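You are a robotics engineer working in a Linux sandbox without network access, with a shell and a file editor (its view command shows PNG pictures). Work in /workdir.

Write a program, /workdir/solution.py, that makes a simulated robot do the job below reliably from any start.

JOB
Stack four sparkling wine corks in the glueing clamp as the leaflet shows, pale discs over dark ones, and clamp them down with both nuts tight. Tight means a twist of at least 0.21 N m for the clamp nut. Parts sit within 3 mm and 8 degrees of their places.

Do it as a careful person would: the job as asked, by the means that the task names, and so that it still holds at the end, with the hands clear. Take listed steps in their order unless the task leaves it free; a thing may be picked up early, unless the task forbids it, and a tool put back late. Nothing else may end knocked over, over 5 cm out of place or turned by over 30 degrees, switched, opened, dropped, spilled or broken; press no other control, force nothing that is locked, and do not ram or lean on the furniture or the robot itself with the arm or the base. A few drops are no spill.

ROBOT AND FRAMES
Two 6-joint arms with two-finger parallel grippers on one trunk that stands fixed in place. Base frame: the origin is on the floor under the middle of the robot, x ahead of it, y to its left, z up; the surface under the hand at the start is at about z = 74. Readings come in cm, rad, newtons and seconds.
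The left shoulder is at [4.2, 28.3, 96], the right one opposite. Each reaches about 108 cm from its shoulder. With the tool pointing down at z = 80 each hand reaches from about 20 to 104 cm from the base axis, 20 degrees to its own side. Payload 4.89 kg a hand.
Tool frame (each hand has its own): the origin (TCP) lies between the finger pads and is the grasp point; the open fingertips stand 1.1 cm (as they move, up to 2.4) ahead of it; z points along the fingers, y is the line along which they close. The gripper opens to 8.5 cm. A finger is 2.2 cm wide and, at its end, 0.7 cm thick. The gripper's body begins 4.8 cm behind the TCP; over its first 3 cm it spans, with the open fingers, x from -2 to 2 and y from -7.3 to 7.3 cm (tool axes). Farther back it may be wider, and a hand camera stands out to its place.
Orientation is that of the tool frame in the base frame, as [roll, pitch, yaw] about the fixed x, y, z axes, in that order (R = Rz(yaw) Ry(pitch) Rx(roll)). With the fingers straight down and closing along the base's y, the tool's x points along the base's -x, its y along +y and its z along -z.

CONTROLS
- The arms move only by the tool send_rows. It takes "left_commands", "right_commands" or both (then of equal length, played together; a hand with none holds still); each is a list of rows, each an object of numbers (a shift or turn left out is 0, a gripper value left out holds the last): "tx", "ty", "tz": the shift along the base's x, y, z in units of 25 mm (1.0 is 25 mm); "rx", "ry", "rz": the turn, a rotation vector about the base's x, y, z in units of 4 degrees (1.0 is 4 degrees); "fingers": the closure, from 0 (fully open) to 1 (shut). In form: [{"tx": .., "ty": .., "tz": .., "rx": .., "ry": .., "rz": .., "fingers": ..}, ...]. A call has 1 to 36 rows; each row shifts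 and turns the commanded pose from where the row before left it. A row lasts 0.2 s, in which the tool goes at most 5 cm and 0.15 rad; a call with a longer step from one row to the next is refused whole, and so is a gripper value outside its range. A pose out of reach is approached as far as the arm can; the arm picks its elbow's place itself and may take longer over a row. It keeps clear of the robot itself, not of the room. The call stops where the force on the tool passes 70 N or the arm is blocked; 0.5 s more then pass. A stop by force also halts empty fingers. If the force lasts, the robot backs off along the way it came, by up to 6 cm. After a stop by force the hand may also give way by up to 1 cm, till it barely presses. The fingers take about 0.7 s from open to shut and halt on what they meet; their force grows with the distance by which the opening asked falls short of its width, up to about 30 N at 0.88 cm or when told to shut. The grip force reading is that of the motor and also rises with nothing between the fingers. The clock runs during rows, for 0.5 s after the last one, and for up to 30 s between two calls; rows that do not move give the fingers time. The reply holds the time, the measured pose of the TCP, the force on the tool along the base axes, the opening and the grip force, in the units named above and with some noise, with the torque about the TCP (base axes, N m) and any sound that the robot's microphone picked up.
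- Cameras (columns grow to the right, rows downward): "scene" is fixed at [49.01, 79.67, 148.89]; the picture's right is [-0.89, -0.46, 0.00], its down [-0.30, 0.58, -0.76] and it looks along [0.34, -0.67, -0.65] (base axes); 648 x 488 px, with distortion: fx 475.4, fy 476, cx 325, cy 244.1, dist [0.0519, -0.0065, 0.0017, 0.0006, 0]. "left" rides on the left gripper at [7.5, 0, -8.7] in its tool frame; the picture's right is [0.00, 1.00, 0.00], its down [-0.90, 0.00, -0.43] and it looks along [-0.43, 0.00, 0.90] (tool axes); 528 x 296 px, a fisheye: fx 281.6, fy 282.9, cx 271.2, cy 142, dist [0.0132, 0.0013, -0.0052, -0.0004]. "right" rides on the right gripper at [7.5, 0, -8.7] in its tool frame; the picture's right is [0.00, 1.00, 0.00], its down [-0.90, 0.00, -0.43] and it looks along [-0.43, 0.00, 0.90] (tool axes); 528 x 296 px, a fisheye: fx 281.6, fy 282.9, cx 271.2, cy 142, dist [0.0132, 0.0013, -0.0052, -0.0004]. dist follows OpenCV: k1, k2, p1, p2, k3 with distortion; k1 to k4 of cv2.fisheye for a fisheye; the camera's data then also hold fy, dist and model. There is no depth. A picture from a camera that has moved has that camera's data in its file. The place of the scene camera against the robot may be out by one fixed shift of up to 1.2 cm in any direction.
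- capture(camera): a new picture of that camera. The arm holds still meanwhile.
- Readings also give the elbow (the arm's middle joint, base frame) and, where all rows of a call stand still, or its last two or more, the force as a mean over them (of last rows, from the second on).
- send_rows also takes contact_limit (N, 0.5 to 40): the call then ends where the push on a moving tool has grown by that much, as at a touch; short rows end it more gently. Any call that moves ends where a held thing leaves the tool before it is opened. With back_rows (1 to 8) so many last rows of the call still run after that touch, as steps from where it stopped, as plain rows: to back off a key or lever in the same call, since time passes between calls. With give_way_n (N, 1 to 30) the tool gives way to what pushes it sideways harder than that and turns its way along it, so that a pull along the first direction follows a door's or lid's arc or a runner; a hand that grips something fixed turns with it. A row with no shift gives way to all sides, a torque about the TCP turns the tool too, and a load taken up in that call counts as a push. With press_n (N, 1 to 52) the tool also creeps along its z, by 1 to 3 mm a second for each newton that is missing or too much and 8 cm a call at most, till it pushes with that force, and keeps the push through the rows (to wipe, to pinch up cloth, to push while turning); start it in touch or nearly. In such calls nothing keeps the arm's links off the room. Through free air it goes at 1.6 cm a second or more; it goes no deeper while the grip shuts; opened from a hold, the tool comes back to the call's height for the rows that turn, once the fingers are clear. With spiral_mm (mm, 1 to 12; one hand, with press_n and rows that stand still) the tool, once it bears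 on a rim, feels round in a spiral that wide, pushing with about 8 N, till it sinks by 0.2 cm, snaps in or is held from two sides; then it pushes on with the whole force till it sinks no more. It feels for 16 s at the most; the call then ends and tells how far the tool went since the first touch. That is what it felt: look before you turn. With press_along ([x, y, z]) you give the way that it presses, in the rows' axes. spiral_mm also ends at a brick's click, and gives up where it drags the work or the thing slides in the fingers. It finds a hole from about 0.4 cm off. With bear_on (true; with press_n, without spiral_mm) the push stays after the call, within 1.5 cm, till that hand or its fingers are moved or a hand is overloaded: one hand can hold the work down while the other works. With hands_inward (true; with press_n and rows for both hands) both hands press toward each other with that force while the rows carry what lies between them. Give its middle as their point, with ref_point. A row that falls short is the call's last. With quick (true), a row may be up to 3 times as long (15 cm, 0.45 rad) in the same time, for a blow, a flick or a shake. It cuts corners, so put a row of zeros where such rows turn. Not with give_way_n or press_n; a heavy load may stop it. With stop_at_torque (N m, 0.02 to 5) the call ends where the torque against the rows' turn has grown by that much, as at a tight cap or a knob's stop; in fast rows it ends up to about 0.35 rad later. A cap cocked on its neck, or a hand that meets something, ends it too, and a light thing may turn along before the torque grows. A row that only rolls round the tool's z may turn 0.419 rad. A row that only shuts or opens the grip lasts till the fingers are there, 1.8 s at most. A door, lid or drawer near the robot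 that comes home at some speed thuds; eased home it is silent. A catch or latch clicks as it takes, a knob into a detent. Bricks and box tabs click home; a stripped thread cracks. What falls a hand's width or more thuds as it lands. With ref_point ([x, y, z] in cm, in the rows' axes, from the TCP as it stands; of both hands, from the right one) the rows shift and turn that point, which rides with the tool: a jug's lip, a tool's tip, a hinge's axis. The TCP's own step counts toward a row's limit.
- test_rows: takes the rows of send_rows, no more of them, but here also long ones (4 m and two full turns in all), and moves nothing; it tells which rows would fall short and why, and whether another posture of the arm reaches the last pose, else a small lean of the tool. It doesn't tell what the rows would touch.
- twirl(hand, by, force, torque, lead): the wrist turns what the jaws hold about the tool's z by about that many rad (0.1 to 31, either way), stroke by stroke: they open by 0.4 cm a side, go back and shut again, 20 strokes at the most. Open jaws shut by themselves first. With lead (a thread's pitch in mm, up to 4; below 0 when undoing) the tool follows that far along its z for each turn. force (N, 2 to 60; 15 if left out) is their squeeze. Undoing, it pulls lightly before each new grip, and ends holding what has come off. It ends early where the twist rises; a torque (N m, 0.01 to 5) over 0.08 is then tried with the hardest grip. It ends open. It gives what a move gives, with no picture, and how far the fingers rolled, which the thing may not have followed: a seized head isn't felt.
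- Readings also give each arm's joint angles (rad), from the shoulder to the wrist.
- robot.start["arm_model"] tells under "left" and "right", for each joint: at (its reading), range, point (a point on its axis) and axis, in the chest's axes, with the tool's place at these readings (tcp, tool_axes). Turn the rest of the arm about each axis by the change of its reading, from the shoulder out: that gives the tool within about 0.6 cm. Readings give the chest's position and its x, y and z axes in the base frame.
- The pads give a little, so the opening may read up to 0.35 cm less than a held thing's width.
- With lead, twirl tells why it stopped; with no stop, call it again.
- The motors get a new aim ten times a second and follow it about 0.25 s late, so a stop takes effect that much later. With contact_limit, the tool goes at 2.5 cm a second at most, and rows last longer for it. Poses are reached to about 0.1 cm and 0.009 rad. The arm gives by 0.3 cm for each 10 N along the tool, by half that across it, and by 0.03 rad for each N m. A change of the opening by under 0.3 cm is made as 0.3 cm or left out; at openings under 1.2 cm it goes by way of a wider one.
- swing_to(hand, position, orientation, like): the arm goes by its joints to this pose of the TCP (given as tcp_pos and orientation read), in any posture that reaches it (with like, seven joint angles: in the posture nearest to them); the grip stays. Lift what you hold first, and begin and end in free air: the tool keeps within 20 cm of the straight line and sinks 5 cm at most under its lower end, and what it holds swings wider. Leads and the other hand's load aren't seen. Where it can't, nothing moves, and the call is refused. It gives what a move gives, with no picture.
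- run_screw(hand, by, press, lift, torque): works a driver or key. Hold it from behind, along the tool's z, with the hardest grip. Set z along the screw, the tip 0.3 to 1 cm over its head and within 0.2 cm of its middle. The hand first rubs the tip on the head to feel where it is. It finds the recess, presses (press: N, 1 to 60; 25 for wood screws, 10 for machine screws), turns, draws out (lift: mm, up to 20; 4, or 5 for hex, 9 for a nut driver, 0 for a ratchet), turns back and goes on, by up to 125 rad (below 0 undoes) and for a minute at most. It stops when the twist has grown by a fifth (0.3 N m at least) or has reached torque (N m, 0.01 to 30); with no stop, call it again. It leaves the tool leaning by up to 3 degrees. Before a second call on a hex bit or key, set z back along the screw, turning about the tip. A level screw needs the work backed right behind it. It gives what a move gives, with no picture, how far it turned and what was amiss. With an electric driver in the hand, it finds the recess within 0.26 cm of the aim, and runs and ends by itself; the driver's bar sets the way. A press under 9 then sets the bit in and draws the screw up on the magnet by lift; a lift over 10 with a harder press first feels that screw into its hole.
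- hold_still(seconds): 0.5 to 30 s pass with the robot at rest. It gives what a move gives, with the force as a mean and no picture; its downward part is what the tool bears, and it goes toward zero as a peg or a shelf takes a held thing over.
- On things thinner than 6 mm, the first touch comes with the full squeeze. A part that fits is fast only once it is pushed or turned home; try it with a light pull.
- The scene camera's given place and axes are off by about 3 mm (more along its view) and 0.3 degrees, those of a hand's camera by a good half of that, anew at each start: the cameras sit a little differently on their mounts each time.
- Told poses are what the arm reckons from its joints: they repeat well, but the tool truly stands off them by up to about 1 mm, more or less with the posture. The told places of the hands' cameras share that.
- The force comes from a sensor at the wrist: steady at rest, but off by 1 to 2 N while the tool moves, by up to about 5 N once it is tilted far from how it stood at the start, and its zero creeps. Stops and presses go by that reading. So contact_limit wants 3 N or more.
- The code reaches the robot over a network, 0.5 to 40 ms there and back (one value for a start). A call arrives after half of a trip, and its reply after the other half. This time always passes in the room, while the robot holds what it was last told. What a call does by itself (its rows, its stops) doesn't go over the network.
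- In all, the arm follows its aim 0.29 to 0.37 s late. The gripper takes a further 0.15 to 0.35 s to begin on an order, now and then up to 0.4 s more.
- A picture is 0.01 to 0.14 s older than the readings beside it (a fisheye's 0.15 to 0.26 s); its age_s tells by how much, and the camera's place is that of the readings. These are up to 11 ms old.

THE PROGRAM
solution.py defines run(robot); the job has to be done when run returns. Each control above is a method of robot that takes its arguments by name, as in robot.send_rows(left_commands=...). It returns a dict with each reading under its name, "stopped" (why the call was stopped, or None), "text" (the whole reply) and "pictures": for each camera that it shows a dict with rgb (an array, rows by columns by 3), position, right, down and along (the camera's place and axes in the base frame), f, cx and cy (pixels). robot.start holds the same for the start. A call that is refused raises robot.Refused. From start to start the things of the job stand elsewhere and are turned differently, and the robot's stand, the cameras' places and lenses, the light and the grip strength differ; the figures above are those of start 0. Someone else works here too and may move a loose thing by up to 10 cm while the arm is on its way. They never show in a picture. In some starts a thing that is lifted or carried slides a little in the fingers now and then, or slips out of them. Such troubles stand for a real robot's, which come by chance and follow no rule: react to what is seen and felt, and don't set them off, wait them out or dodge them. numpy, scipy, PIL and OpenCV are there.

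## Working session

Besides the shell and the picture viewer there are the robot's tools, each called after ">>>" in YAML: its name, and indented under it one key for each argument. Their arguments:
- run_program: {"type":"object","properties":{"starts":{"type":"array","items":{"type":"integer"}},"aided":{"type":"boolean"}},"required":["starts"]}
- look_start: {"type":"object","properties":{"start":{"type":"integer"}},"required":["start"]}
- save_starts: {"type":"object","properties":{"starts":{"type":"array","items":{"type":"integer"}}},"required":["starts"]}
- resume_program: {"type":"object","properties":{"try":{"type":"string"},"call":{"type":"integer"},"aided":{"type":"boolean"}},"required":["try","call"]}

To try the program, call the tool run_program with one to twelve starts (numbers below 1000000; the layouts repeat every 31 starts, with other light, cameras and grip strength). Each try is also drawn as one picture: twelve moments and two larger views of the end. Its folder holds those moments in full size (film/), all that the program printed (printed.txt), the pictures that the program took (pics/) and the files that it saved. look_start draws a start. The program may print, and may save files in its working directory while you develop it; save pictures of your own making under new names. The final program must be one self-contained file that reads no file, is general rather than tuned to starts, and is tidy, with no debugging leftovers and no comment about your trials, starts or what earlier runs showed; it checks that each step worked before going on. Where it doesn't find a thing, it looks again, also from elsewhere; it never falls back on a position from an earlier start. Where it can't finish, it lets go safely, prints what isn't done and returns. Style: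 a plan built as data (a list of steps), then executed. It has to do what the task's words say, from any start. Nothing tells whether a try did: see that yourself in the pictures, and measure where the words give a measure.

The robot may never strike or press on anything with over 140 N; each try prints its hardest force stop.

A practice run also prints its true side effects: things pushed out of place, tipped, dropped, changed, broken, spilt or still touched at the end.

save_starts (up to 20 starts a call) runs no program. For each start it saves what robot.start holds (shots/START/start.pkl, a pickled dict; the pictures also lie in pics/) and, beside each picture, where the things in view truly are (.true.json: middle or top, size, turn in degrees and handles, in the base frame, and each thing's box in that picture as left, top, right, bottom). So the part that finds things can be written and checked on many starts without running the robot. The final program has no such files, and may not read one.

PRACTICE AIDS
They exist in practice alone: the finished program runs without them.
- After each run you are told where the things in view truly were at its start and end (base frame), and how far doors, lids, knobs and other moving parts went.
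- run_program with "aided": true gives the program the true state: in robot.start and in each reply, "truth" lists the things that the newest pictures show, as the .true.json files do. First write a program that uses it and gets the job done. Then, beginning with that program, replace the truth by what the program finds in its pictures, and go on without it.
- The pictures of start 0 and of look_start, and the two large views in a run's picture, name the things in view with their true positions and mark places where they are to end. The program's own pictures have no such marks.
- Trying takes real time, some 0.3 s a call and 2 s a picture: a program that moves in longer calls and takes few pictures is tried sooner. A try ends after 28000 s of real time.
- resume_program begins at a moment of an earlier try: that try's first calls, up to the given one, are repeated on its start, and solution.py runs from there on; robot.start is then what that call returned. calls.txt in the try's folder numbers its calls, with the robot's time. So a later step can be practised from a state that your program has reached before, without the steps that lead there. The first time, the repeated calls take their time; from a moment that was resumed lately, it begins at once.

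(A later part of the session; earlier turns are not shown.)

```bash
cd /workdir && ls -la . src dev tmp
```

```text
.:
total 60
drwxr-xr-x  9 agent agent  4096 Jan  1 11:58 .
drwxr-xr-x 22 root  root   4096 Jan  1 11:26 ..
drwxr-xr-x  2 agent agent  4096 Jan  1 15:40 dev
drwxr-xr-x  2 agent agent  4096 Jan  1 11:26 pics
drwxr-xr-x 36 agent agent  4096 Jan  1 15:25 runs
drwxr-xr-x 33 agent agent  4096 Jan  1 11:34 shots
-rw-r--r--  1 agent agent 16035 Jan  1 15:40 solution.py
drwxr-xr-x  2 agent agent  4096 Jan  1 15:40 src
drwxr-xr-x  3 agent agent  4096 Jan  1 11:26 start0
drwxr-xr-x  2 agent agent  4096 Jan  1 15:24 tmp

dev:
total 32
drwxr-xr-x 2 agent agent 4096 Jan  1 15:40 .
drwxr-xr-x 9 agent agent 4096 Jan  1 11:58 ..
-rwxr-xr-x 1 agent agent  173 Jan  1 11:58 build.sh
-rw-r--r-- 1 agent agent 2204 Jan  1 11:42 cam.py
-rw-r--r-- 1 agent agent 1222 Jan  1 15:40 data.py
-rw-r--r-- 1 agent agent 2854 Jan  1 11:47 mini.py
-rw-r--r-- 1 agent agent  805 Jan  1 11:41 mont.py
-rw-r--r-- 1 agent agent 2521 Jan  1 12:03 xlib.py

src:
total 32
drwxr-xr-x 2 agent agent 4096 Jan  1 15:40 .
drwxr-xr-x 9 agent agent 4096 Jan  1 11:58 ..
-rw-r--r-- 1 agent agent 5499 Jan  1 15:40 a_head.py
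-rw-r--r-- 1 agent agent 2171 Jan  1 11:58 b_tool.py
-rw-r--r-- 1 agent agent 4577 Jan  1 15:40 c_view.py
-rw-r--r-- 1 agent agent 3788 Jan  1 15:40 d_fit.py

tmp:
total 22924
drwxr-xr-x 2 agent agent    4096 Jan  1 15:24 .
drwxr-xr-x 9 agent agent    4096 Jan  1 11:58 ..
-rw-r--r-- 1 agent agent 2786751 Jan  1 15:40 a.png
-rw-r--r-- 1 agent agent 1489659 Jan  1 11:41 b.png
-rw-r--r-- 1 agent agent     165 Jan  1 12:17 common.py
-rw-r--r-- 1 agent agent    1541 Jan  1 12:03 e1.py
-rw-r--r-- 1 agent agent    3000 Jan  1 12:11 e2.py
-rw-r--r-- 1 agent agent    2750 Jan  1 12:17 e3.py
-rw-r--r-- 1 agent agent     473 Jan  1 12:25 e4.py
-rw-r--r-- 1 agent agent    1433 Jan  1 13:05 e5.py
-rw-r--r-- 1 agent agent    1476 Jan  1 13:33 e6.py
-rw-r--r-- 1 agent agent    1188 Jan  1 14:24 e7.py
-rw-r--r-- 1 agent agent    2700 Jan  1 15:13 e8.py
-rw-r--r-- 1 agent agent    2815 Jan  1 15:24 e9.py
-rw-r--r-- 1 agent agent 3776707 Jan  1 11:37 m.png
-rw-r--r-- 1 agent agent 2879289 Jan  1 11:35 m0.png
-rw-r--r-- 1 agent agent 2995572 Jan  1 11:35 m12.png
-rw-r--r-- 1 agent agent 2983338 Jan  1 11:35 m18.png
-rw-r--r-- 1 agent agent 2957701 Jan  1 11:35 m24.png
-rw-r--r-- 1 agent agent  487924 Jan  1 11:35 m30.png
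-rw-r--r-- 1 agent agent 3038778 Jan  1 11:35 m6.png
-rw-r--r-- 1 agent agent     675 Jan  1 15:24 slips.py
-rw-r--r-- 1 agent agent    1140 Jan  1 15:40 t.py
```

```bash
cd /workdir && cat src/a_head.py src/b_tool.py src/c_view.py src/d_fit.py
```

```text
"""Stack four sparkling wine corks in the glueing clamp and clamp them down.

Lengths are in cm and angles in degrees, all in the robot's base frame.
"""
import itertools
import math
from dataclasses import dataclass, field, replace

import cv2
import numpy as np
from scipy import ndimage, optimize
from scipy.spatial.transform import Rotation

# ---------------------------------------------------------------- the things

TABLE = 74.0
UP = np.array([0.0, 0.0, 1.0])

# Length, width and height of the flat things.
SLAB_SIZE = {"base": (30.0, 8.0, 1.0), "bar": (29.2, 3.0, 1.2),
             "cork tray": (19.0, 18.0, 1.5), "disc tray": (23.2, 12.6, 0.8)}
CORK_TRAY_FLOOR = TABLE + 0.4
PEDESTAL_TOP = TABLE + 1.8

# The clamp: places along its base, and heights.
CAGES = (-8.4, -2.8, 2.8, 8.4)
STUDS = (-12.8, 12.8)
PIN_OFFSET = (1.56, 0.98)
PIN_TOP = TABLE + 7.2
STUD_TOP = TABLE + 11.0
SEAT = {"body": TABLE + 1.4, "dark disc": TABLE + 5.0, "pale disc": TABLE + 5.6, "pad": TABLE + 6.2,
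        "bar": TABLE + 8.6, "nut": TABLE + 9.8}

# The round parts. A rim is a radius, a height and the way that its face looks.
RADIUS = 1.5
BOSS_RADIUS = 0.75
FLANGE = 0.6
HEIGHT = {"body": 3.6, "dark disc": 0.6, "pale disc": 0.6, "pad": 2.4, "nut": 1.4}
RIMS = {kind: [(RADIUS, height, 1), (RADIUS, 0.0, -1)] for kind, height in HEIGHT.items()}
RIMS["pad"] = [(RADIUS, FLANGE, 1), (RADIUS, 0.0, -1), (BOSS_RADIUS, HEIGHT["pad"], 1)]
RIMS["nut"].append((0.43, HEIGHT["nut"], 1))


class Trouble(Exception):
    """A step that did not work out."""


def heading(degrees):
    """The level unit vector that points this way."""
    return np.array([math.cos(math.radians(degrees)), math.sin(math.radians(degrees))])


def bearing(vector):
    return math.degrees(math.atan2(vector[1], vector[0]))


def wrap(degrees, period=360.0):
    return (degrees + period / 2) % period - period / 2


def at_height(xy, z):
    xy = np.asarray(xy, float)
    return np.concatenate([xy, np.broadcast_to(z, xy.shape[:-1])[..., None]], -1)


def distance(a, b):
    return float(np.linalg.norm(np.asarray(a)[:2] - np.asarray(b)[:2]))


def unit(vectors):
    return vectors / (np.linalg.norm(vectors, axis=-1, keepdims=True) + 1e-12)


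def circle(radius, count):
    angle = np.arange(count) * 2 * math.pi / count
    return radius * np.stack([np.cos(angle), np.sin(angle)], -1)


def square(half, step):
    """The points of a square grid round the origin."""
    line = step * np.arange(-round(half / step), round(half / step) + 1)
    return np.stack(np.meshgrid(line, line, indexing="ij"), -1)


@dataclass(eq=False)
class Slab:
    """A rectangular thing that lies flat."""
    kind: str
    xy: np.ndarray
    yaw: float
    foot: float = TABLE

    @property
    def size(self):
        return SLAB_SIZE[self.kind]

    @property
    def top(self):
        return self.foot + self.size[2]

    def point(self, along, across=0.0):
        along, across = np.asarray(along)[..., None], np.asarray(across)[..., None]
        return self.xy + along * heading(self.yaw) + across * heading(self.yaw + 90)

    def local(self, xy):
        offset = np.asarray(xy) - self.xy
        return offset @ heading(self.yaw), offset @ heading(self.yaw + 90)

    def outside(self, xy):
        """How far these points lie outside the outline; below zero within it."""
        along, across = self.local(xy)
        return np.maximum(np.abs(along) - self.size[0] / 2, np.abs(across) - self.size[1] / 2)

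    def moved(self, change):
        return replace(self, xy=self.xy + change[:2], yaw=self.yaw + change[2])

    def edges(self, eye):
        """Points on the outline as it is seen from there, and the edge's direction at each."""
        points, directions = [], []
        for side in range(4):
            out, run = heading(self.yaw + 90 * side), heading(self.yaw + 90 * side + 90)
            middle, half = self.xy + out * self.size[side % 2] / 2, self.size[1 - side % 2] / 2 - 0.4
            line = middle + np.linspace(-half, half, 36 if side % 2 else 16)[:, None] * run
            points.append(at_height(line, self.foot if (eye[:2] - middle) @ out > 0 else self.top))
            directions.append(np.broadcast_to(at_height(run, 0.0), points[-1].shape))
        return np.concatenate(points), np.concatenate(directions)


@dataclass(eq=False)
class Part:
    """A round part: the middle of its lower face, and its axis."""
    kind: str
    p: np.ndarray
    axis: np.ndarray = field(default_factory=UP.copy)

    @property
    def xy(self):
        return self.p[:2]

    @property
    def foot(self):
        return self.p[2]

    @property
    def top(self):
        return self.foot + HEIGHT[self.kind]

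    def moved(self, change):
        return replace(self, p=self.p + at_height(change[:2], 0.0))

    def edges(self, eye):
        """Points on the rims that can be seen from there, and the rim's direction at each."""
        first = unit(np.cross(self.axis, [0.6, 0.8, 0.01]))
        points, directions = [], []
        for radius, height, face in RIMS[self.kind]:
            out = circle(1.0, round(32 * radius)) @ np.array([first, np.cross(self.axis, first)])
            middle = self.p + height * self.axis
            sight = unit(eye - middle)
            shown = out[(face * self.axis @ sight > 0) | (out @ sight > 0.1)]
            points.append(middle + radius * shown)
            directions.append(np.cross(self.axis, shown))
        return np.concatenate(points), np.concatenate(directions)



# ---------------------------------------------------------------- the hand

FINGERS_DOWN = np.diag([-1.0, 1.0, -1.0])
FULL_OPENING = 8.5


@dataclass(frozen=True)
class Pose:
    """A place of the TCP. The tool leans about its closing axis, its tips toward yaw."""
    p: np.ndarray
    yaw: float = 0.0
    lean: float = 0.0

    @property
    def axes(self):
        return Rotation.from_euler("yz", [-self.lean, self.yaw], degrees=True).as_matrix() @ FINGERS_DOWN

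    def shifted(self, xy=(0.0, 0.0), z=0.0):
        return replace(self, p=self.p + at_height(xy, z))

    def at(self, z):
        return replace(self, p=at_height(self.p[:2], z))

    def toward(self, other, share):
        return Pose(self.p + share * (other.p - self.p), self.yaw + share * (other.yaw - self.yaw),
                    self.lean + share * (other.lean - self.lean))


def tip_length(opening):
    """How far the fingertips stand ahead of the TCP; they swing on links."""
    link = 5.715
    return 2.4 - link + math.sqrt(link ** 2 - (opening / 2 - 0.6) ** 2)


def hand_boxes(opening):
    """The gripper with its cameras as boxes (x, y and z ranges) in the tool frame."""
    tip, half = tip_length(opening), opening / 2
    boxes = [((-2.0, 2.0), (-3.8, 3.8), (-10.0, -4.8)), ((-3.8, 3.8), (-4.2, 4.2), (-20.0, -10.0)),
             ((-5.7, -3.0), (-2.2, 2.2), (-12.0, -8.3)), ((3.8, 9.8), (-1.8, 1.8), (-12.0, -8.3))]
    for side in (-1, 1):
        for x, y, z in (((-1.1, 1.1), (half, half + 0.75), (tip - 1.0, tip)),
                        ((-1.1, 1.1), (half, half + 1.1), (tip - 4.2, tip - 1.0)),
                        ((-2.0, 2.0), (max(half - 1.0, 1.0), half + 3.2), (-5.0, tip - 4.2)),
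                        ((-1.5, 1.5), (3.0, 7.3), (-8.0, -4.8))):
            boxes.append((x, tuple(sorted((side * y[0], side * y[1]))), z))
    return boxes


def box_points(boxes, spacing):
    """Points that fill these boxes, their faces included."""
    grids = [np.meshgrid(*(np.linspace(low, high, 1 + math.ceil((high - low) / spacing)) for low, high in box))
             for box in boxes]
    return np.concatenate([np.stack(grid, -1).reshape(-1, 3) for grid in grids])

# ---------------------------------------------------------------- pictures

TABLE_TINT = np.array([0.85, 0.99, 1.16])


class View:
    """A picture with its camera. The mount error (shift, turn) is in the camera's axes."""

    def __init__(self, picture, hand=None, boxes=(), mount_error=np.zeros(6)):
        self.picture = picture
        self.focus = np.array([picture["f"], picture.get("fy", picture["f"])])
        self.centre = np.array([picture["cx"], picture["cy"]])
        left, _, right = np.linalg.svd([picture["right"], picture["down"], picture["along"]])
        self.told_axes = left @ right
        self.mount(mount_error)
        self.rgb = self.balanced(np.asarray(picture["rgb"], np.float32))
        tone = cv2.GaussianBlur(np.sqrt(self.rgb + 10.0), (0, 0), 0.8)
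        self.slopes = [cv2.Sobel(tone, cv2.CV_32F, 1 - i, i, scale=1 / 8) for i in (0, 1)]
        self.clear = self.past(hand, boxes)

    def mount(self, error):
        self.origin = np.asarray(self.picture["position"], float) + error[:3] @ self.told_axes
        self.axes = Rotation.from_rotvec(error[3:]).as_matrix() @ self.told_axes

    @staticmethod
    def balanced(rgb):
        """Takes the colour cast out, going by the blue table."""
        pixels = rgb[::4, ::4].reshape(-1, 3)
        table = pixels[(pixels[:, 2] > 1.15 * pixels[:, 0]) & (pixels[:, 2] > 90) & (pixels[:, 2] < 245)]
        if len(table) < 200:
            return rgb
        tint = np.median(table / table.mean(1, keepdims=True), 0)
        return rgb * np.sqrt(TABLE_TINT / tint).astype(np.float32)

    def past(self, hand, boxes):
        """The pixels that look past the hand and its load."""
        clear = np.zeros(self.rgb.shape[:2], np.uint8)
        clear[2:-2, 2:-2] = 1
        for box in boxes:
            if box[2][1] > -8.0:
                outline = self.project(hand.p + box_points([box], 1.5) @ hand.axes.T)
                cv2.fillConvexPoly(clear, cv2.convexHull(np.round(outline).astype(np.int32)), 0)
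        return cv2.erode(clear, np.ones((9, 9), np.uint8), borderValue=1).astype(np.float32)

    def project(self, points):
        local = (np.asarray(points, float) - self.origin) @ self.axes.T
        k = self.picture["dist"]
        if self.picture["model"] == "fisheye":
            radius = np.linalg.norm(local[..., :2], axis=-1) + 1e-9
            angle = np.arctan2(radius, local[..., 2])
            bent = angle * np.polyval([k[3], k[2], k[1], k[0], 1.0], angle ** 2)
            flat = local[..., :2] * (bent / radius)[..., None]
        else:
            x, y = (local[..., i] / np.maximum(local[..., 2], 1e-3) for i in (0, 1))
            spread = np.minimum(x * x + y * y, 2.0)
            gain = np.polyval([k[4], k[1], k[0], 1.0], spread)
            flat = np.stack([x * gain + 2 * k[2] * x * y + k[3] * (spread + 2 * x * x),
                             y * gain + 2 * k[3] * x * y + k[2] * (spread + 2 * y * y)], -1)
        return flat * self.focus + self.centre

    @staticmethod
    def read(image, pixels):
        grid = np.clip(pixels, -100, 2000).astype(np.float32).reshape(len(pixels), -1, 2)
        values = cv2.remap(image, grid, None, cv2.INTER_LINEAR)
        return values.reshape(pixels.shape[:-1] + image.shape[2:])

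    def colours(self, points):
        """The colours at these points, and whether the camera has a clear sight of them."""
        pixels = self.project(points)
        return self.read(self.rgb, pixels), self.read(self.clear, pixels) > 0.99

    def detail(self, points):
        """Pixels to a square cm of a level surface at these points."""
        offset = self.origin - points
        return self.focus[0] ** 2 * np.abs(offset[..., 2]) / np.linalg.norm(offset, axis=-1) ** 3

    def normals(self, points, directions):
        """The directions across these edges in the picture; outward where they run anticlockwise."""
        run = unit(self.project(points + 0.05 * directions) - self.project(points))
        return np.stack([-run[..., 1], run[..., 0]], -1)

    def slope(self, pixels, normals):
        """How fast the colour changes at these pixels along the normals."""
        return sum(self.read(self.slopes[i], pixels) * normals[..., i, None] for i in (0, 1))


def tints(colour):
    """Warmth (red over blue), greenness and brightness of colours."""
    red, green, blue = np.moveaxis(colour, -1, 0)
    total = red + green + blue + 20.0
    return (red - blue) / total, (2 * green - red - blue) / total, total / 3


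def ramp(value, low, high):
    return np.clip((value - low) / (high - low), 0.0, 1.0)


# ---------------------------------------------------------------- fitting shapes to edges

# The change of colour from a thing to the table round it.
CONTRAST = {"base": np.array([0.0, -1.0, 1.0]), "bar": np.array([-0.7, 0.0, 0.7])}


def support(view, thing, shifts):
    """For each shift of the thing, how well its edges show in the picture, from 0 to 1."""
    points, directions = thing.edges(view.origin)
    normals = view.normals(points, directions)
    pixels = view.project(points + at_height(shifts, 0.0)[:, None])
    across = np.linalg.norm(view.slope(pixels, normals), axis=-1)
    along = np.linalg.norm(view.slope(pixels, normals[:, ::-1] * [1, -1]), axis=-1)
    strength = np.maximum(across - 1.5 * along, 0.0)
    clear = view.read(view.clear, pixels) > 0.99
    return (clear * strength / (strength + 0.15)).sum(1) / np.maximum(clear.sum(1), 0.7 * len(points))


def trace(view, thing, reach):
    """Finds the thing's edges within so many pixels: their pixels, normals and weights."""
    points, directions = thing.edges(view.origin)
    normals = view.normals(points, directions)
    steps = np.arange(-reach, reach + 0.1, 0.25)
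    pixels = view.project(points)[:, None] + steps[:, None] * normals[:, None]
    slope = view.slope(pixels, normals[:, None])
    strength = slope @ CONTRAST[thing.kind] if thing.kind in CONTRAST else np.linalg.norm(slope, axis=-1)
    best, rows = strength.argmax(1), np.arange(len(points))
    peak = strength[rows, best]
    crest = np.maximum(strength - 0.7 * peak[:, None], 0.0) * (np.abs(steps - steps[best, None]) <= 1.5)
    found = (crest[..., None] * pixels).sum(1) / (crest.sum(1)[:, None] + 1e-9)
    clear = view.read(view.clear, pixels).min(1) > 0.99
    weights = ramp(peak, 0.06, 0.25) * clear * (best > 0) * (best < len(steps) - 1)
    return points, found, normals, weights, clear


def fit(views, thing, reaches, calibrate=None):
    """Moves the thing onto its edges in the views. With calibrate, the mount error is fitted too.

    Returns the thing, the share of its visible edges that agree, and the mount error.
    """
    error = np.zeros(6) if calibrate is None else calibrate
    for reach in reaches:
        traces = [trace(view, thing, reach) for view in views]

        def gaps(change):
            turn = Rotation.from_euler("z", change[2], degrees=True).as_matrix()
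            middle = at_height(thing.xy, 0.0)
            for view, (points, found, normals, _, _) in zip(views, traces):
                if calibrate is not None:
                    view.mount(change[4:])
                moved = (points - middle) @ turn.T + middle + at_height(change[:2], 0.0)
                yield ((view.project(moved) - found) * normals).sum(-1) + change[3]

        def residuals(change):
            spread = [3.0, 3.0, 10.0, 0.5] + [0.08, 0.08, 0.08, 0.0015, 0.0015, 0.0015]
            fitted = [gap * traced[3] for gap, traced in zip(gaps(change), traces)]
            return np.concatenate(fitted + [0.3 * change / spread[:len(change)]])

        first = np.zeros(4) if calibrate is None else np.concatenate([np.zeros(4), error])
        change = optimize.least_squares(residuals, first, loss="soft_l1", f_scale=0.4, x_scale="jac").x
        agreed = sum(((np.abs(gap) < 1.0) & (traced[3] > 0.3)).sum() for gap, traced in zip(gaps(change), traces))
        share = agreed / max(sum(traced[4].sum() for traced in traces), 20)
        thing, error = thing.moved(change), change[4:]
    return thing, share, error


def search(view, part, within):
    """The best place for the part within so far of where it is thought to be, and its support."""
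    shifts = square(within, 0.08).reshape(-1, 2)
    scores = support(view, part, shifts)
    return part.moved(shifts[scores.argmax()]), float(scores.max())
```

```bash
cd /workdir && cat dev/build.sh dev/data.py dev/xlib.py dev/mont.py dev/cam.py tmp/common.py
```

```text
#!/bin/sh
cd /workdir && cat src/*.py > solution.py && for f in "$@"; do cat $f >> solution.py; done; python3 -c "import ast;ast.parse(open('/workdir/solution.py').read())"
import sys; sys.path.insert(0,'/workdir/dev'); sys.path.insert(0,'/workdir')
from solution import *
from mont import mont
import pickle,glob,json,time
np.set_printoptions(precision=2,suppress=True,linewidth=180)
KIND={'cork body':'body','dark cork disc':'dark disc','pale cork disc':'pale disc','press pad':'pad','clamp nut':'nut'}
def hv(s,err=np.zeros(6)):
    if 'R' in s:
        R=s['R']; yaw=bearing(R[:,1])-90
        return View(s,Pose(s['tcp'],yaw,math.degrees(math.atan2(R[:2,2]@heading(yaw),-R[2,2]))),hand_boxes(s['w']),err)
    yaw=bearing(s['along']); p=s['position']+np.r_[7.5*heading(yaw),-8.75]
    return View(s,Pose(p,yaw),hand_boxes(8.5),err)
def tparts(truth): return [Part(KIND[t['name']],np.array([*t['centre'][:2],t['foot_top_z'][0]])) for t in truth if t['name'] in KIND and t['tilt']<3]
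def shots(run): return pickle.load(open(f'/workdir/runs/{run}/shots.pkl','rb'))
def draw(v,things,scale=2):
    im=cv2.resize(np.clip(v.rgb,0,255).astype('u1')[...,::-1],None,fx=scale,fy=scale,interpolation=cv2.INTER_CUBIC)
    for t in things:
        for q in v.project(t.edges(v.origin)[0]):
            if abs(q).max()<3000: cv2.circle(im,tuple(int(a) for a in (q+.5)*scale),1,(0,0,255),-1)
    return im

import pickle
np.set_printoptions(precision=2,suppress=True,linewidth=200)
class X:
    def __init__(s,robot):
        s.r=robot; s.last=robot.start; s.shots=[]; s.yaw={}
        for h in('left','right'): s.yaw[h]=wrap(bearing(s.R(h)[:,1])-90)
    def p(s,h): return np.array(s.last[h+'_tcp_pos'])
    def R(s,h): return Rotation.from_euler('xyz',s.last[h+'_orientation']).as_matrix()
    def pose(s,h):
        R=s.R(h); yaw=s.yaw[h]+wrap(bearing(R[:,1])-90-s.yaw[h]); s.yaw[h]=yaw
        return Pose(s.p(h),yaw,math.degrees(math.atan2(R[:2,2]@heading(yaw),-R[2,2])))
    def rows(s,h,goals,step=4.0,rstep=7.5):
        cur=s.pose(h); p,R=s.p(h),s.R(h); rows=[]
        for g in goals:
            n=max(1,math.ceil(np.linalg.norm(g.p-cur.p)/step),math.ceil(math.hypot(g.yaw-cur.yaw,g.lean-cur.lean)/rstep))
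            for i in range(1,n+1):
                q=cur.toward(g,i/n); w=Rotation.from_matrix(q.axes@R.T).as_rotvec(degrees=True)/4
                rows.append(dict(zip(['tx','ty','tz','rx','ry','rz'],map(float,[*((q.p-p)/2.5),*w])))); p,R=q.p,q.axes
            cur=g
        return rows
    def send(s,h,rows,**k):
        for i in range(0,len(rows),30):
            s.last=s.r.send_rows(**{h+'_commands':rows[i:i+30]},**k); s.pose(h)
            if s.last['stopped']: print('   STOP',s.last['stopped']); break
        return s.last
    def go(s,h,*goals,step=4.0,hold=1,tag=None,w=None,**k):
        rows=s.rows(h,goals,step)+[{} for _ in range(hold)]
        if w is not None: rows[0]['fingers']=1-w/8.5
        s.send(h,rows,**k)
        if not s.last['stopped']: s.yaw[h]=goals[-1].yaw
        if tag: s.show(h,tag,goals[-1])
    def grip(s,h,w,tag=None):
        s.send(h,[dict(fingers=float(np.clip(1-w/8.5,0,1)))])
        if tag: s.show(h,tag)
    def show(s,h,t='',g=None):
        L=s.last
        e='' if g is None else f"err {s.p(h)-g.p} {np.round(Rotation.from_matrix(s.R(h)@g.axes.T).as_rotvec()*1000)}"
        print(t,'t',L['clock'],L[h+'_tcp_pos'],e,'F',L[h+'_contact_force'],'T',L[h+'_torque'],'w',L[h+'_grip_width'],L[h+'_gripper_force'])
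    def shot(s,c,name=''):
        r=s.r.capture(camera=c)
        p=dict(r['pictures'][c]); p['name']=name; p['cam']=c; p['truth']=r.get('truth')
        if c!='scene': p['tcp']=s.p(c); p['R']=s.R(c); p['w']=s.last[c+'_grip_width']
        s.shots.append(p); pickle.dump(s.shots,open('shots.pkl','wb'))
        return p
def things(truth,name):
    T=truth['things'] if isinstance(truth,dict) else truth
    return [t for t in T if t['name']==name]
import cv2,sys,numpy as np
def mont(ims,cols,out,scale=1.0,labels=None):
    L=[]
    for k,i in enumerate(ims):
        if isinstance(i,str): lab=i.split('/')[-1]; i=cv2.imread(i)
        else: lab=None
        if labels: lab=labels[k]
        i=cv2.resize(i,None,fx=scale,fy=scale,interpolation=cv2.INTER_CUBIC if scale>=1 else cv2.INTER_AREA)
        if lab: cv2.putText(i,str(lab),(4,16),0,0.5,(0,255,255),1)
        L.append(i)
    h=max(i.shape[0] for i in L); w=max(i.shape[1] for i in L)
    L=[cv2.copyMakeBorder(i,0,h-i.shape[0],0,w-i.shape[1],0) for i in L]
    while len(L)%cols: L.append(np.zeros_like(L[0]))
    cv2.imwrite(out,np.vstack([np.hstack(L[k:k+cols]) for k in range(0,len(L),cols)]))
if __name__=='__main__':
    mont(sys.argv[4:],int(sys.argv[2]),sys.argv[1],float(sys.argv[3]))
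import numpy as np, cv2, pickle, json
class Cam:
    def __init__(s,p):
        s.p=np.array(p['position'],float); R=np.array([p['right'],p['down'],p['along']],float)
        u,_,vt=np.linalg.svd(R); s.R=u@vt
        s.fx,s.fy,s.cx,s.cy=p['f'],p.get('fy',p['f']),p['cx'],p['cy']; s.d=np.array(p['dist'],float); s.fish=p['model']=='fisheye'
        s.rgb=p.get('rgb'); s.K=np.array([[s.fx,0,s.cx],[0,s.fy,s.cy],[0,0,1]])
    def proj(s,P):
        q=(np.asarray(P,float)-s.p)@s.R.T; x,y,z=q[...,0],q[...,1],q[...,2]
        if s.fish:
            r=np.hypot(x,y)+1e-12; t=np.arctan2(r,z); t2=t*t; k=s.d
            m=t*(1+t2*(k[0]+t2*(k[1]+t2*(k[2]+t2*k[3]))))/r; a,b=x*m,y*m
        else:
            x=x/z;y=y/z;r2=x*x+y*y;k=s.d;m=1+r2*(k[0]+r2*(k[1]+r2*k[4]))
            a=x*m+2*k[2]*x*y+k[3]*(r2+2*x*x); b=y*m+k[2]*(r2+2*y*y)+2*k[3]*x*y
        return np.stack([s.fx*a+s.cx,s.fy*b+s.cy],-1)
    def ray(s,uv):
        uv=np.asarray(uv,float); sh=uv.shape[:-1]; uv=uv.reshape(-1,2)
        if s.fish:
            a=(uv[:,0]-s.cx)/s.fx; b=(uv[:,1]-s.cy)/s.fy; r=np.hypot(a,b)+1e-12; t=r.copy(); k=s.d
            for _ in range(6): t2=t*t; t=r/(1+t2*(k[0]+t2*(k[1]+t2*(k[2]+t2*k[3]))))
            q=np.stack([a/r*np.sin(t),b/r*np.sin(t),np.cos(t)],-1)
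        else:
            n=cv2.undistortPoints(uv[:,None],s.K,s.d)[:,0]; q=np.c_[n,np.ones(len(n))]; q/=np.linalg.norm(q,axis=1)[:,None]
        return (q@s.R).reshape(sh+(3,))
    def hit(s,uv,z):
        d=s.ray(uv); return s.p+d*((z-s.p[2])/d[...,2])[...,None]
    def ortho(s,x0,x1,y0,y1,z,res):
        X,Y=np.meshgrid(np.arange(x1,x0,-res),np.arange(y1,y0,-res),indexing='ij')
        uv=s.proj(np.stack([X,Y,np.full_like(X,z)],-1)).astype(np.float32)
        return cv2.remap(s.rgb,uv[...,0],uv[...,1],cv2.INTER_CUBIC)
def tri(cams,uvs):
    A=np.zeros((3,3));b=np.zeros(3)
    for c,uv in zip(cams,uvs):
        d=c.ray(uv); M=np.eye(3)-np.outer(d,d); A+=M; b+=M@c.p
    P=np.linalg.solve(A,b); return P,[np.linalg.norm(c.proj(P)-uv) for c,uv in zip(cams,uvs)]
def load(path):
    p=json.load(open(path+'.json')); p['rgb']=cv2.imread(path+'.png')[...,::-1].copy(); return Cam(p)
np.set_printoptions(precision=2,suppress=True,linewidth=160)
T=2.33
def P(xy,tip,yaw,lean=0): return Pose(at_height(xy,tip)-T*Pose(np.zeros(3),yaw,lean).axes[:,2],yaw,lean)
plate=Slab(np.array([77.85,15.21]),88.66,PLATE_SIZE)
```

View /workdir/start0/pics/000_scene.png

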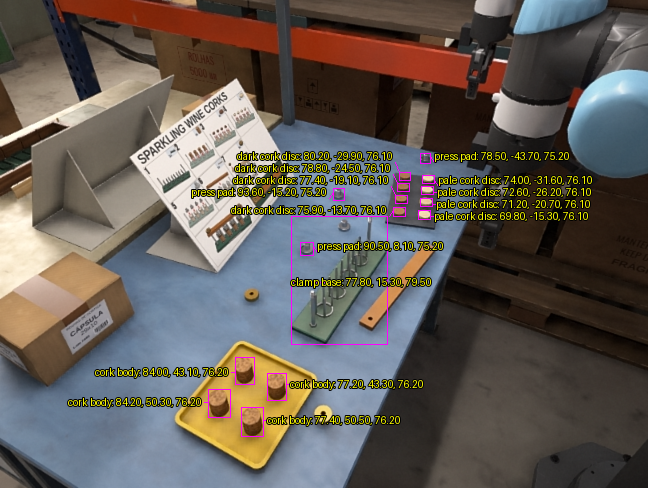

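```bash
cd /workdir && ls runs shots/0 shots/0/pics runs/006_start0 && cat shots/0/pics/*scene.true.json | head -60 && cat tmp/e8.py tmp/t.py
```

```text
runs:
003_start0
004_start0
005_start0
006_start0
006_start1
006_start10
006_start11
006_start2
006_start3
006_start4
006_start5
006_start6
006_start7
006_start8
006_start9
007_start0
008_start0
009_start0
010_start0
011_start0
012_start0
013_start0
014_start0
015_start1
015_start2
015_start3
015_start4
015_start5
015_start6
015_start7
015_start8
016_start3
016_start6
016_start7

runs/006_start0:
calls.txt
film
film.png
pics
printed.txt
shots.pkl
solution.py

shots/0:
pics
start.pkl

shots/0/pics:
000_left.json
000_left.png
000_left.true.json
000_right.json
000_right.png
000_right.true.json
000_scene.json
000_scene.png
000_scene.true.json
{"time_s": 0.0, "things": [{"name": "clamp base", "centre": [77.8, 15.3, 79.5], "size": [30.0, 8.0, 11.0], "yaw": 89.0, "tilt": 0, "foot_top_z": [74.0, 85.0], "box": [291, 216, 387, 344]}, {"name": "cork body", "centre": [84.0, 43.1, 76.2], "size": [3.0, 3.0, 3.6], "yaw": -91.0, "tilt": 0, "foot_top_z": [74.4, 78.0], "box": [235, 357, 254, 384]}, {"name": "dark cork disc", "centre": [75.9, -13.7, 76.1], "size": [3.0, 3.0, 0.6], "yaw": -75.0, "tilt": 0, "foot_top_z": [75.8, 76.4], "box": [393, 207, 405, 216]}, {"name": "pale cork disc", "centre": [69.8, -15.3, 76.1], "size": [3.0, 3.0, 0.6], "yaw": -75.0, "tilt": 0, "foot_top_z": [75.8, 76.4], "box": [418, 210, 430, 219]}, {"name": "press pad", "centre": [93.6, -15.2, 75.2], "size": [3.0, 3.0, 2.4], "yaw": 124.0, "tilt": 0, "foot_top_z": [74.0, 76.4], "box": [333, 188, 344, 200]}, {"name": "cork body", "centre": [84.2, 50.3, 76.2], "size": [3.0, 3.0, 3.6], "yaw": -91.0, "tilt": 0, "foot_top_z": [74.4, 78.0], "box": [208, 389, 230, 417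]}, {"name": "dark cork disc", "centre": [77.4, -19.1, 76.1], "size": [3.0, 3.0, 0.6], "yaw": -75.0, "tilt": 0, "foot_top_z": [75.8, 76.4], "box": [395, 195, 407, 203]}, {"name": "pale cork disc", "centre": [71.2, -20.7, 76.1], "size": [3.0, 3.0, 0.6], "yaw": -75.0, "tilt": 0, "foot_top_z": [75.8, 76.4], "box": [420, 198, 432, 206]}, {"name": "press pad", "centre": [78.5, -43.7, 75.2], "size": [3.0, 3.0, 2.4], "yaw": -112.0, "tilt": 0, "foot_top_z": [74.0, 76.4], "box": [420, 153, 430, 163]}, {"name": "cork body", "centre": [77.2, 43.3, 76.2], "size": [3.0, 3.0, 3.6], "yaw": -91.0, "tilt": 0, "foot_top_z": [74.4, 78.0], "box": [267, 373, 286, 400]}, {"name": "dark cork disc", "centre": [78.8, -24.5, 76.1], "size": [3.0, 3.0, 0.6], "yaw": -75.0, "tilt": 0, "foot_top_z": [75.8, 76.4], "box": [397, 183, 409, 191]}, {"name": "pale cork disc", "centre": [72.6, -26.2, 76.1], "size": [3.0, 3.0, 0.6], "yaw": -75.0, "tilt": 0, "foot_top_z": [75.8, 76.4], "box": [421, 186, 433, 194]}, {"name": "press pad", "centre": [90.5, 8.1, 75.2], "size": [3.0, 3.0, 2.4], "yaw": 135.0, "tilt": 0, "foot_top_z": [74.0, 76.4], "box": [300, 242, 313, 255]}, {"name": "cork body", "centre": [77.4, 50.5, 76.2], "size": [3.0, 3.0, 3.6], "yaw": -91.0, "tilt": 0, "foot_top_z": [74.4, 78.0], "box": [241, 407, 263, 436]}, {"name": "dark cork disc", "centre": [80.2, -29.9, 76.1], "size": [3.0, 3.0, 0.6], "yaw": -75.0, "tilt": 0, "foot_top_z": [75.8, 76.4], "box": [399, 172, 410, 180]}, {"name": "pale cork disc", "centre": [74.0, -31.6, 76.1], "size": [3.0, 3.0, 0.6], "yaw": -75.0, "tilt": 0, "foot_top_z": [75.8, 76.4], "box": [422, 175, 434, 183]}]}def run(robot):
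    x=X(robot); log=open('log.txt','w')
    known=[dict(t) for t in robot.start['truth']]
    def L(*a): print(*a,file=log,flush=True)
    def diff(tr,tag,skip=None):
        for t in tr:
            same=[k for k in known if k['name']==t['name']]
            d=min([np.linalg.norm(np.subtract(k['centre'],t['centre'])) for k in same] or [99])
            if d>.25 and not(skip is not None and distance(t['centre'],skip)<1.5):
                if d<99 and not(t['name']=='press pad' and len(same)<4 and d>11): L('   CHANGED',tag,t['name'],t['centre'],'tilt',t['tilt'],'by',round(d,1))
                known.append(dict(t))
    def trial(h,name,xy,grip_tip,w0,away):
        x.go(h,x.pose(h).at(max(88,x.p(h)[2])),P(xy,88,0),P(xy,grip_tip+5,0),w=w0,hold=2)
        if distance(x.p(h),xy)>1: L('unreached',name); return
        s=x.shot(h,name+' above'); diff(s['truth'],'above')
        c=min(things(s['truth'],name),key=lambda t:distance(t['centre'],xy),default=None)
        if c is None or distance(c['centre'],xy)>.5: L('gone',name,xy,c and c['centre']); return
        x.go(h,P(xy,grip_tip,0),step=2,contact_limit=8); x.grip(h,0); w=x.last[h+'_grip_width']; off0=np.array(c['centre'])-x.p(h)
        out=[]
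        for tag,goals in(('lift',[P(xy,grip_tip+3,0)]),('carry',[P(xy,87.5,0),P(away,87.5,-80)]),('back',[P(xy,87.5,0),P(xy,grip_tip+2,0)])):
            x.go(h,*goals,hold=2); st=x.last['stopped']
            if st: x.send(h,[{}]*6)
            s=x.shot(h,name+' '+tag)
            t=min(things(s['truth'],name),key=lambda t:np.linalg.norm(np.array(t['centre'])-x.p(h)),default=None)
            o=None if t is None else np.round(x.R(h).T@(np.array(t['centre'])-x.p(h))-FINGERS_DOWN.T@off0,2)
            out.append(f"{tag} {o} tilt {t and t['tilt']} w {x.last[h+'_grip_width']}"+(f' STOP {st} at {x.p(h)}' if st else ''))
            if st: diff(s['truth'],'drop'); break
        L(name,'t',x.last['clock'],'w',w,'|',' | '.join(out))
        if not st: x.go(h,P(xy,grip_tip+.05,0),step=1,contact_limit=8)
        x.grip(h,w0); x.go(h,x.pose(h).at(88))
    tr=robot.start['truth']
    x.go('right',Pose(np.array([60,-24,x.p('right')[2]]),0))
    for c in things(tr,'cork body'): trial('left','cork body',np.array(c['centre'][:2]),76.0,4.5,np.array([72,12.]))
    x.go('left',Pose(np.array([55,40,98.]),0))
    D=sorted(things(tr,'dark cork disc')+things(tr,'pale cork disc'),key=lambda t:-t['centre'][1])[:5]
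    for c in D: trial('right',c['name'],np.array(c['centre'][:2]),75.9,4.0,np.array([72,8.]))
    for c in things(tr,'press pad'):
        if -30<c['centre'][1]<0 and c['centre'][0]<90: trial('right',c['name'],np.array(c['centre'][:2]),75.3,3.0,np.array([72,8.]))
import sys; sys.path.insert(0,'dev')
from data import *
rows={}
def add(s,tag,maxd):
    v=hv(s)
    for p in tparts(s['truth']):
        top=p.p+[0,0,RIMS[p.kind][0][1]]
        if np.linalg.norm(top-v.origin)>maxd or p.foot>76: continue
        if not v.colours(top+at_height(circle(1.9,12),0))[1].all(): continue
        q,sc=search(v,p,0.56)
        c,_=v.colours(q.p+at_height(np.r_[circle(1.0,16),circle(1.2,16)],RIMS[p.kind][0][1]))
        o,_=v.colours(q.p+at_height(circle(2.3,24),RIMS[p.kind][0][1]))
        w,g,l=tints(c); wo,go,lo=tints(o)
        rows.setdefault((p.kind,tag),[]).append([sc,np.median(w),np.median(g),np.median(l),np.median(l)/np.median(lo),np.std(l)/np.mean(l)])
for i in range(12):
    for s in shots(f'006_start{i}'): add(s,'far',42)
for i in range(1,9):
    for s in shots(f'015_start{i}'):
        if s['name'].endswith(('above','carry')): add(s,'near',24)
for k in sorted(rows):
    a=np.array(rows[k]); print(k,len(a))
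    print('   ',' | '.join(n+' '+' '.join(f'{x:.2f}' if n!='L' else f'{x:.0f}' for x in np.percentile(a[:,j],[1,10,50,90,99])) for j,n in enumerate(['sup','w','g','L','rel','tex'])))
```

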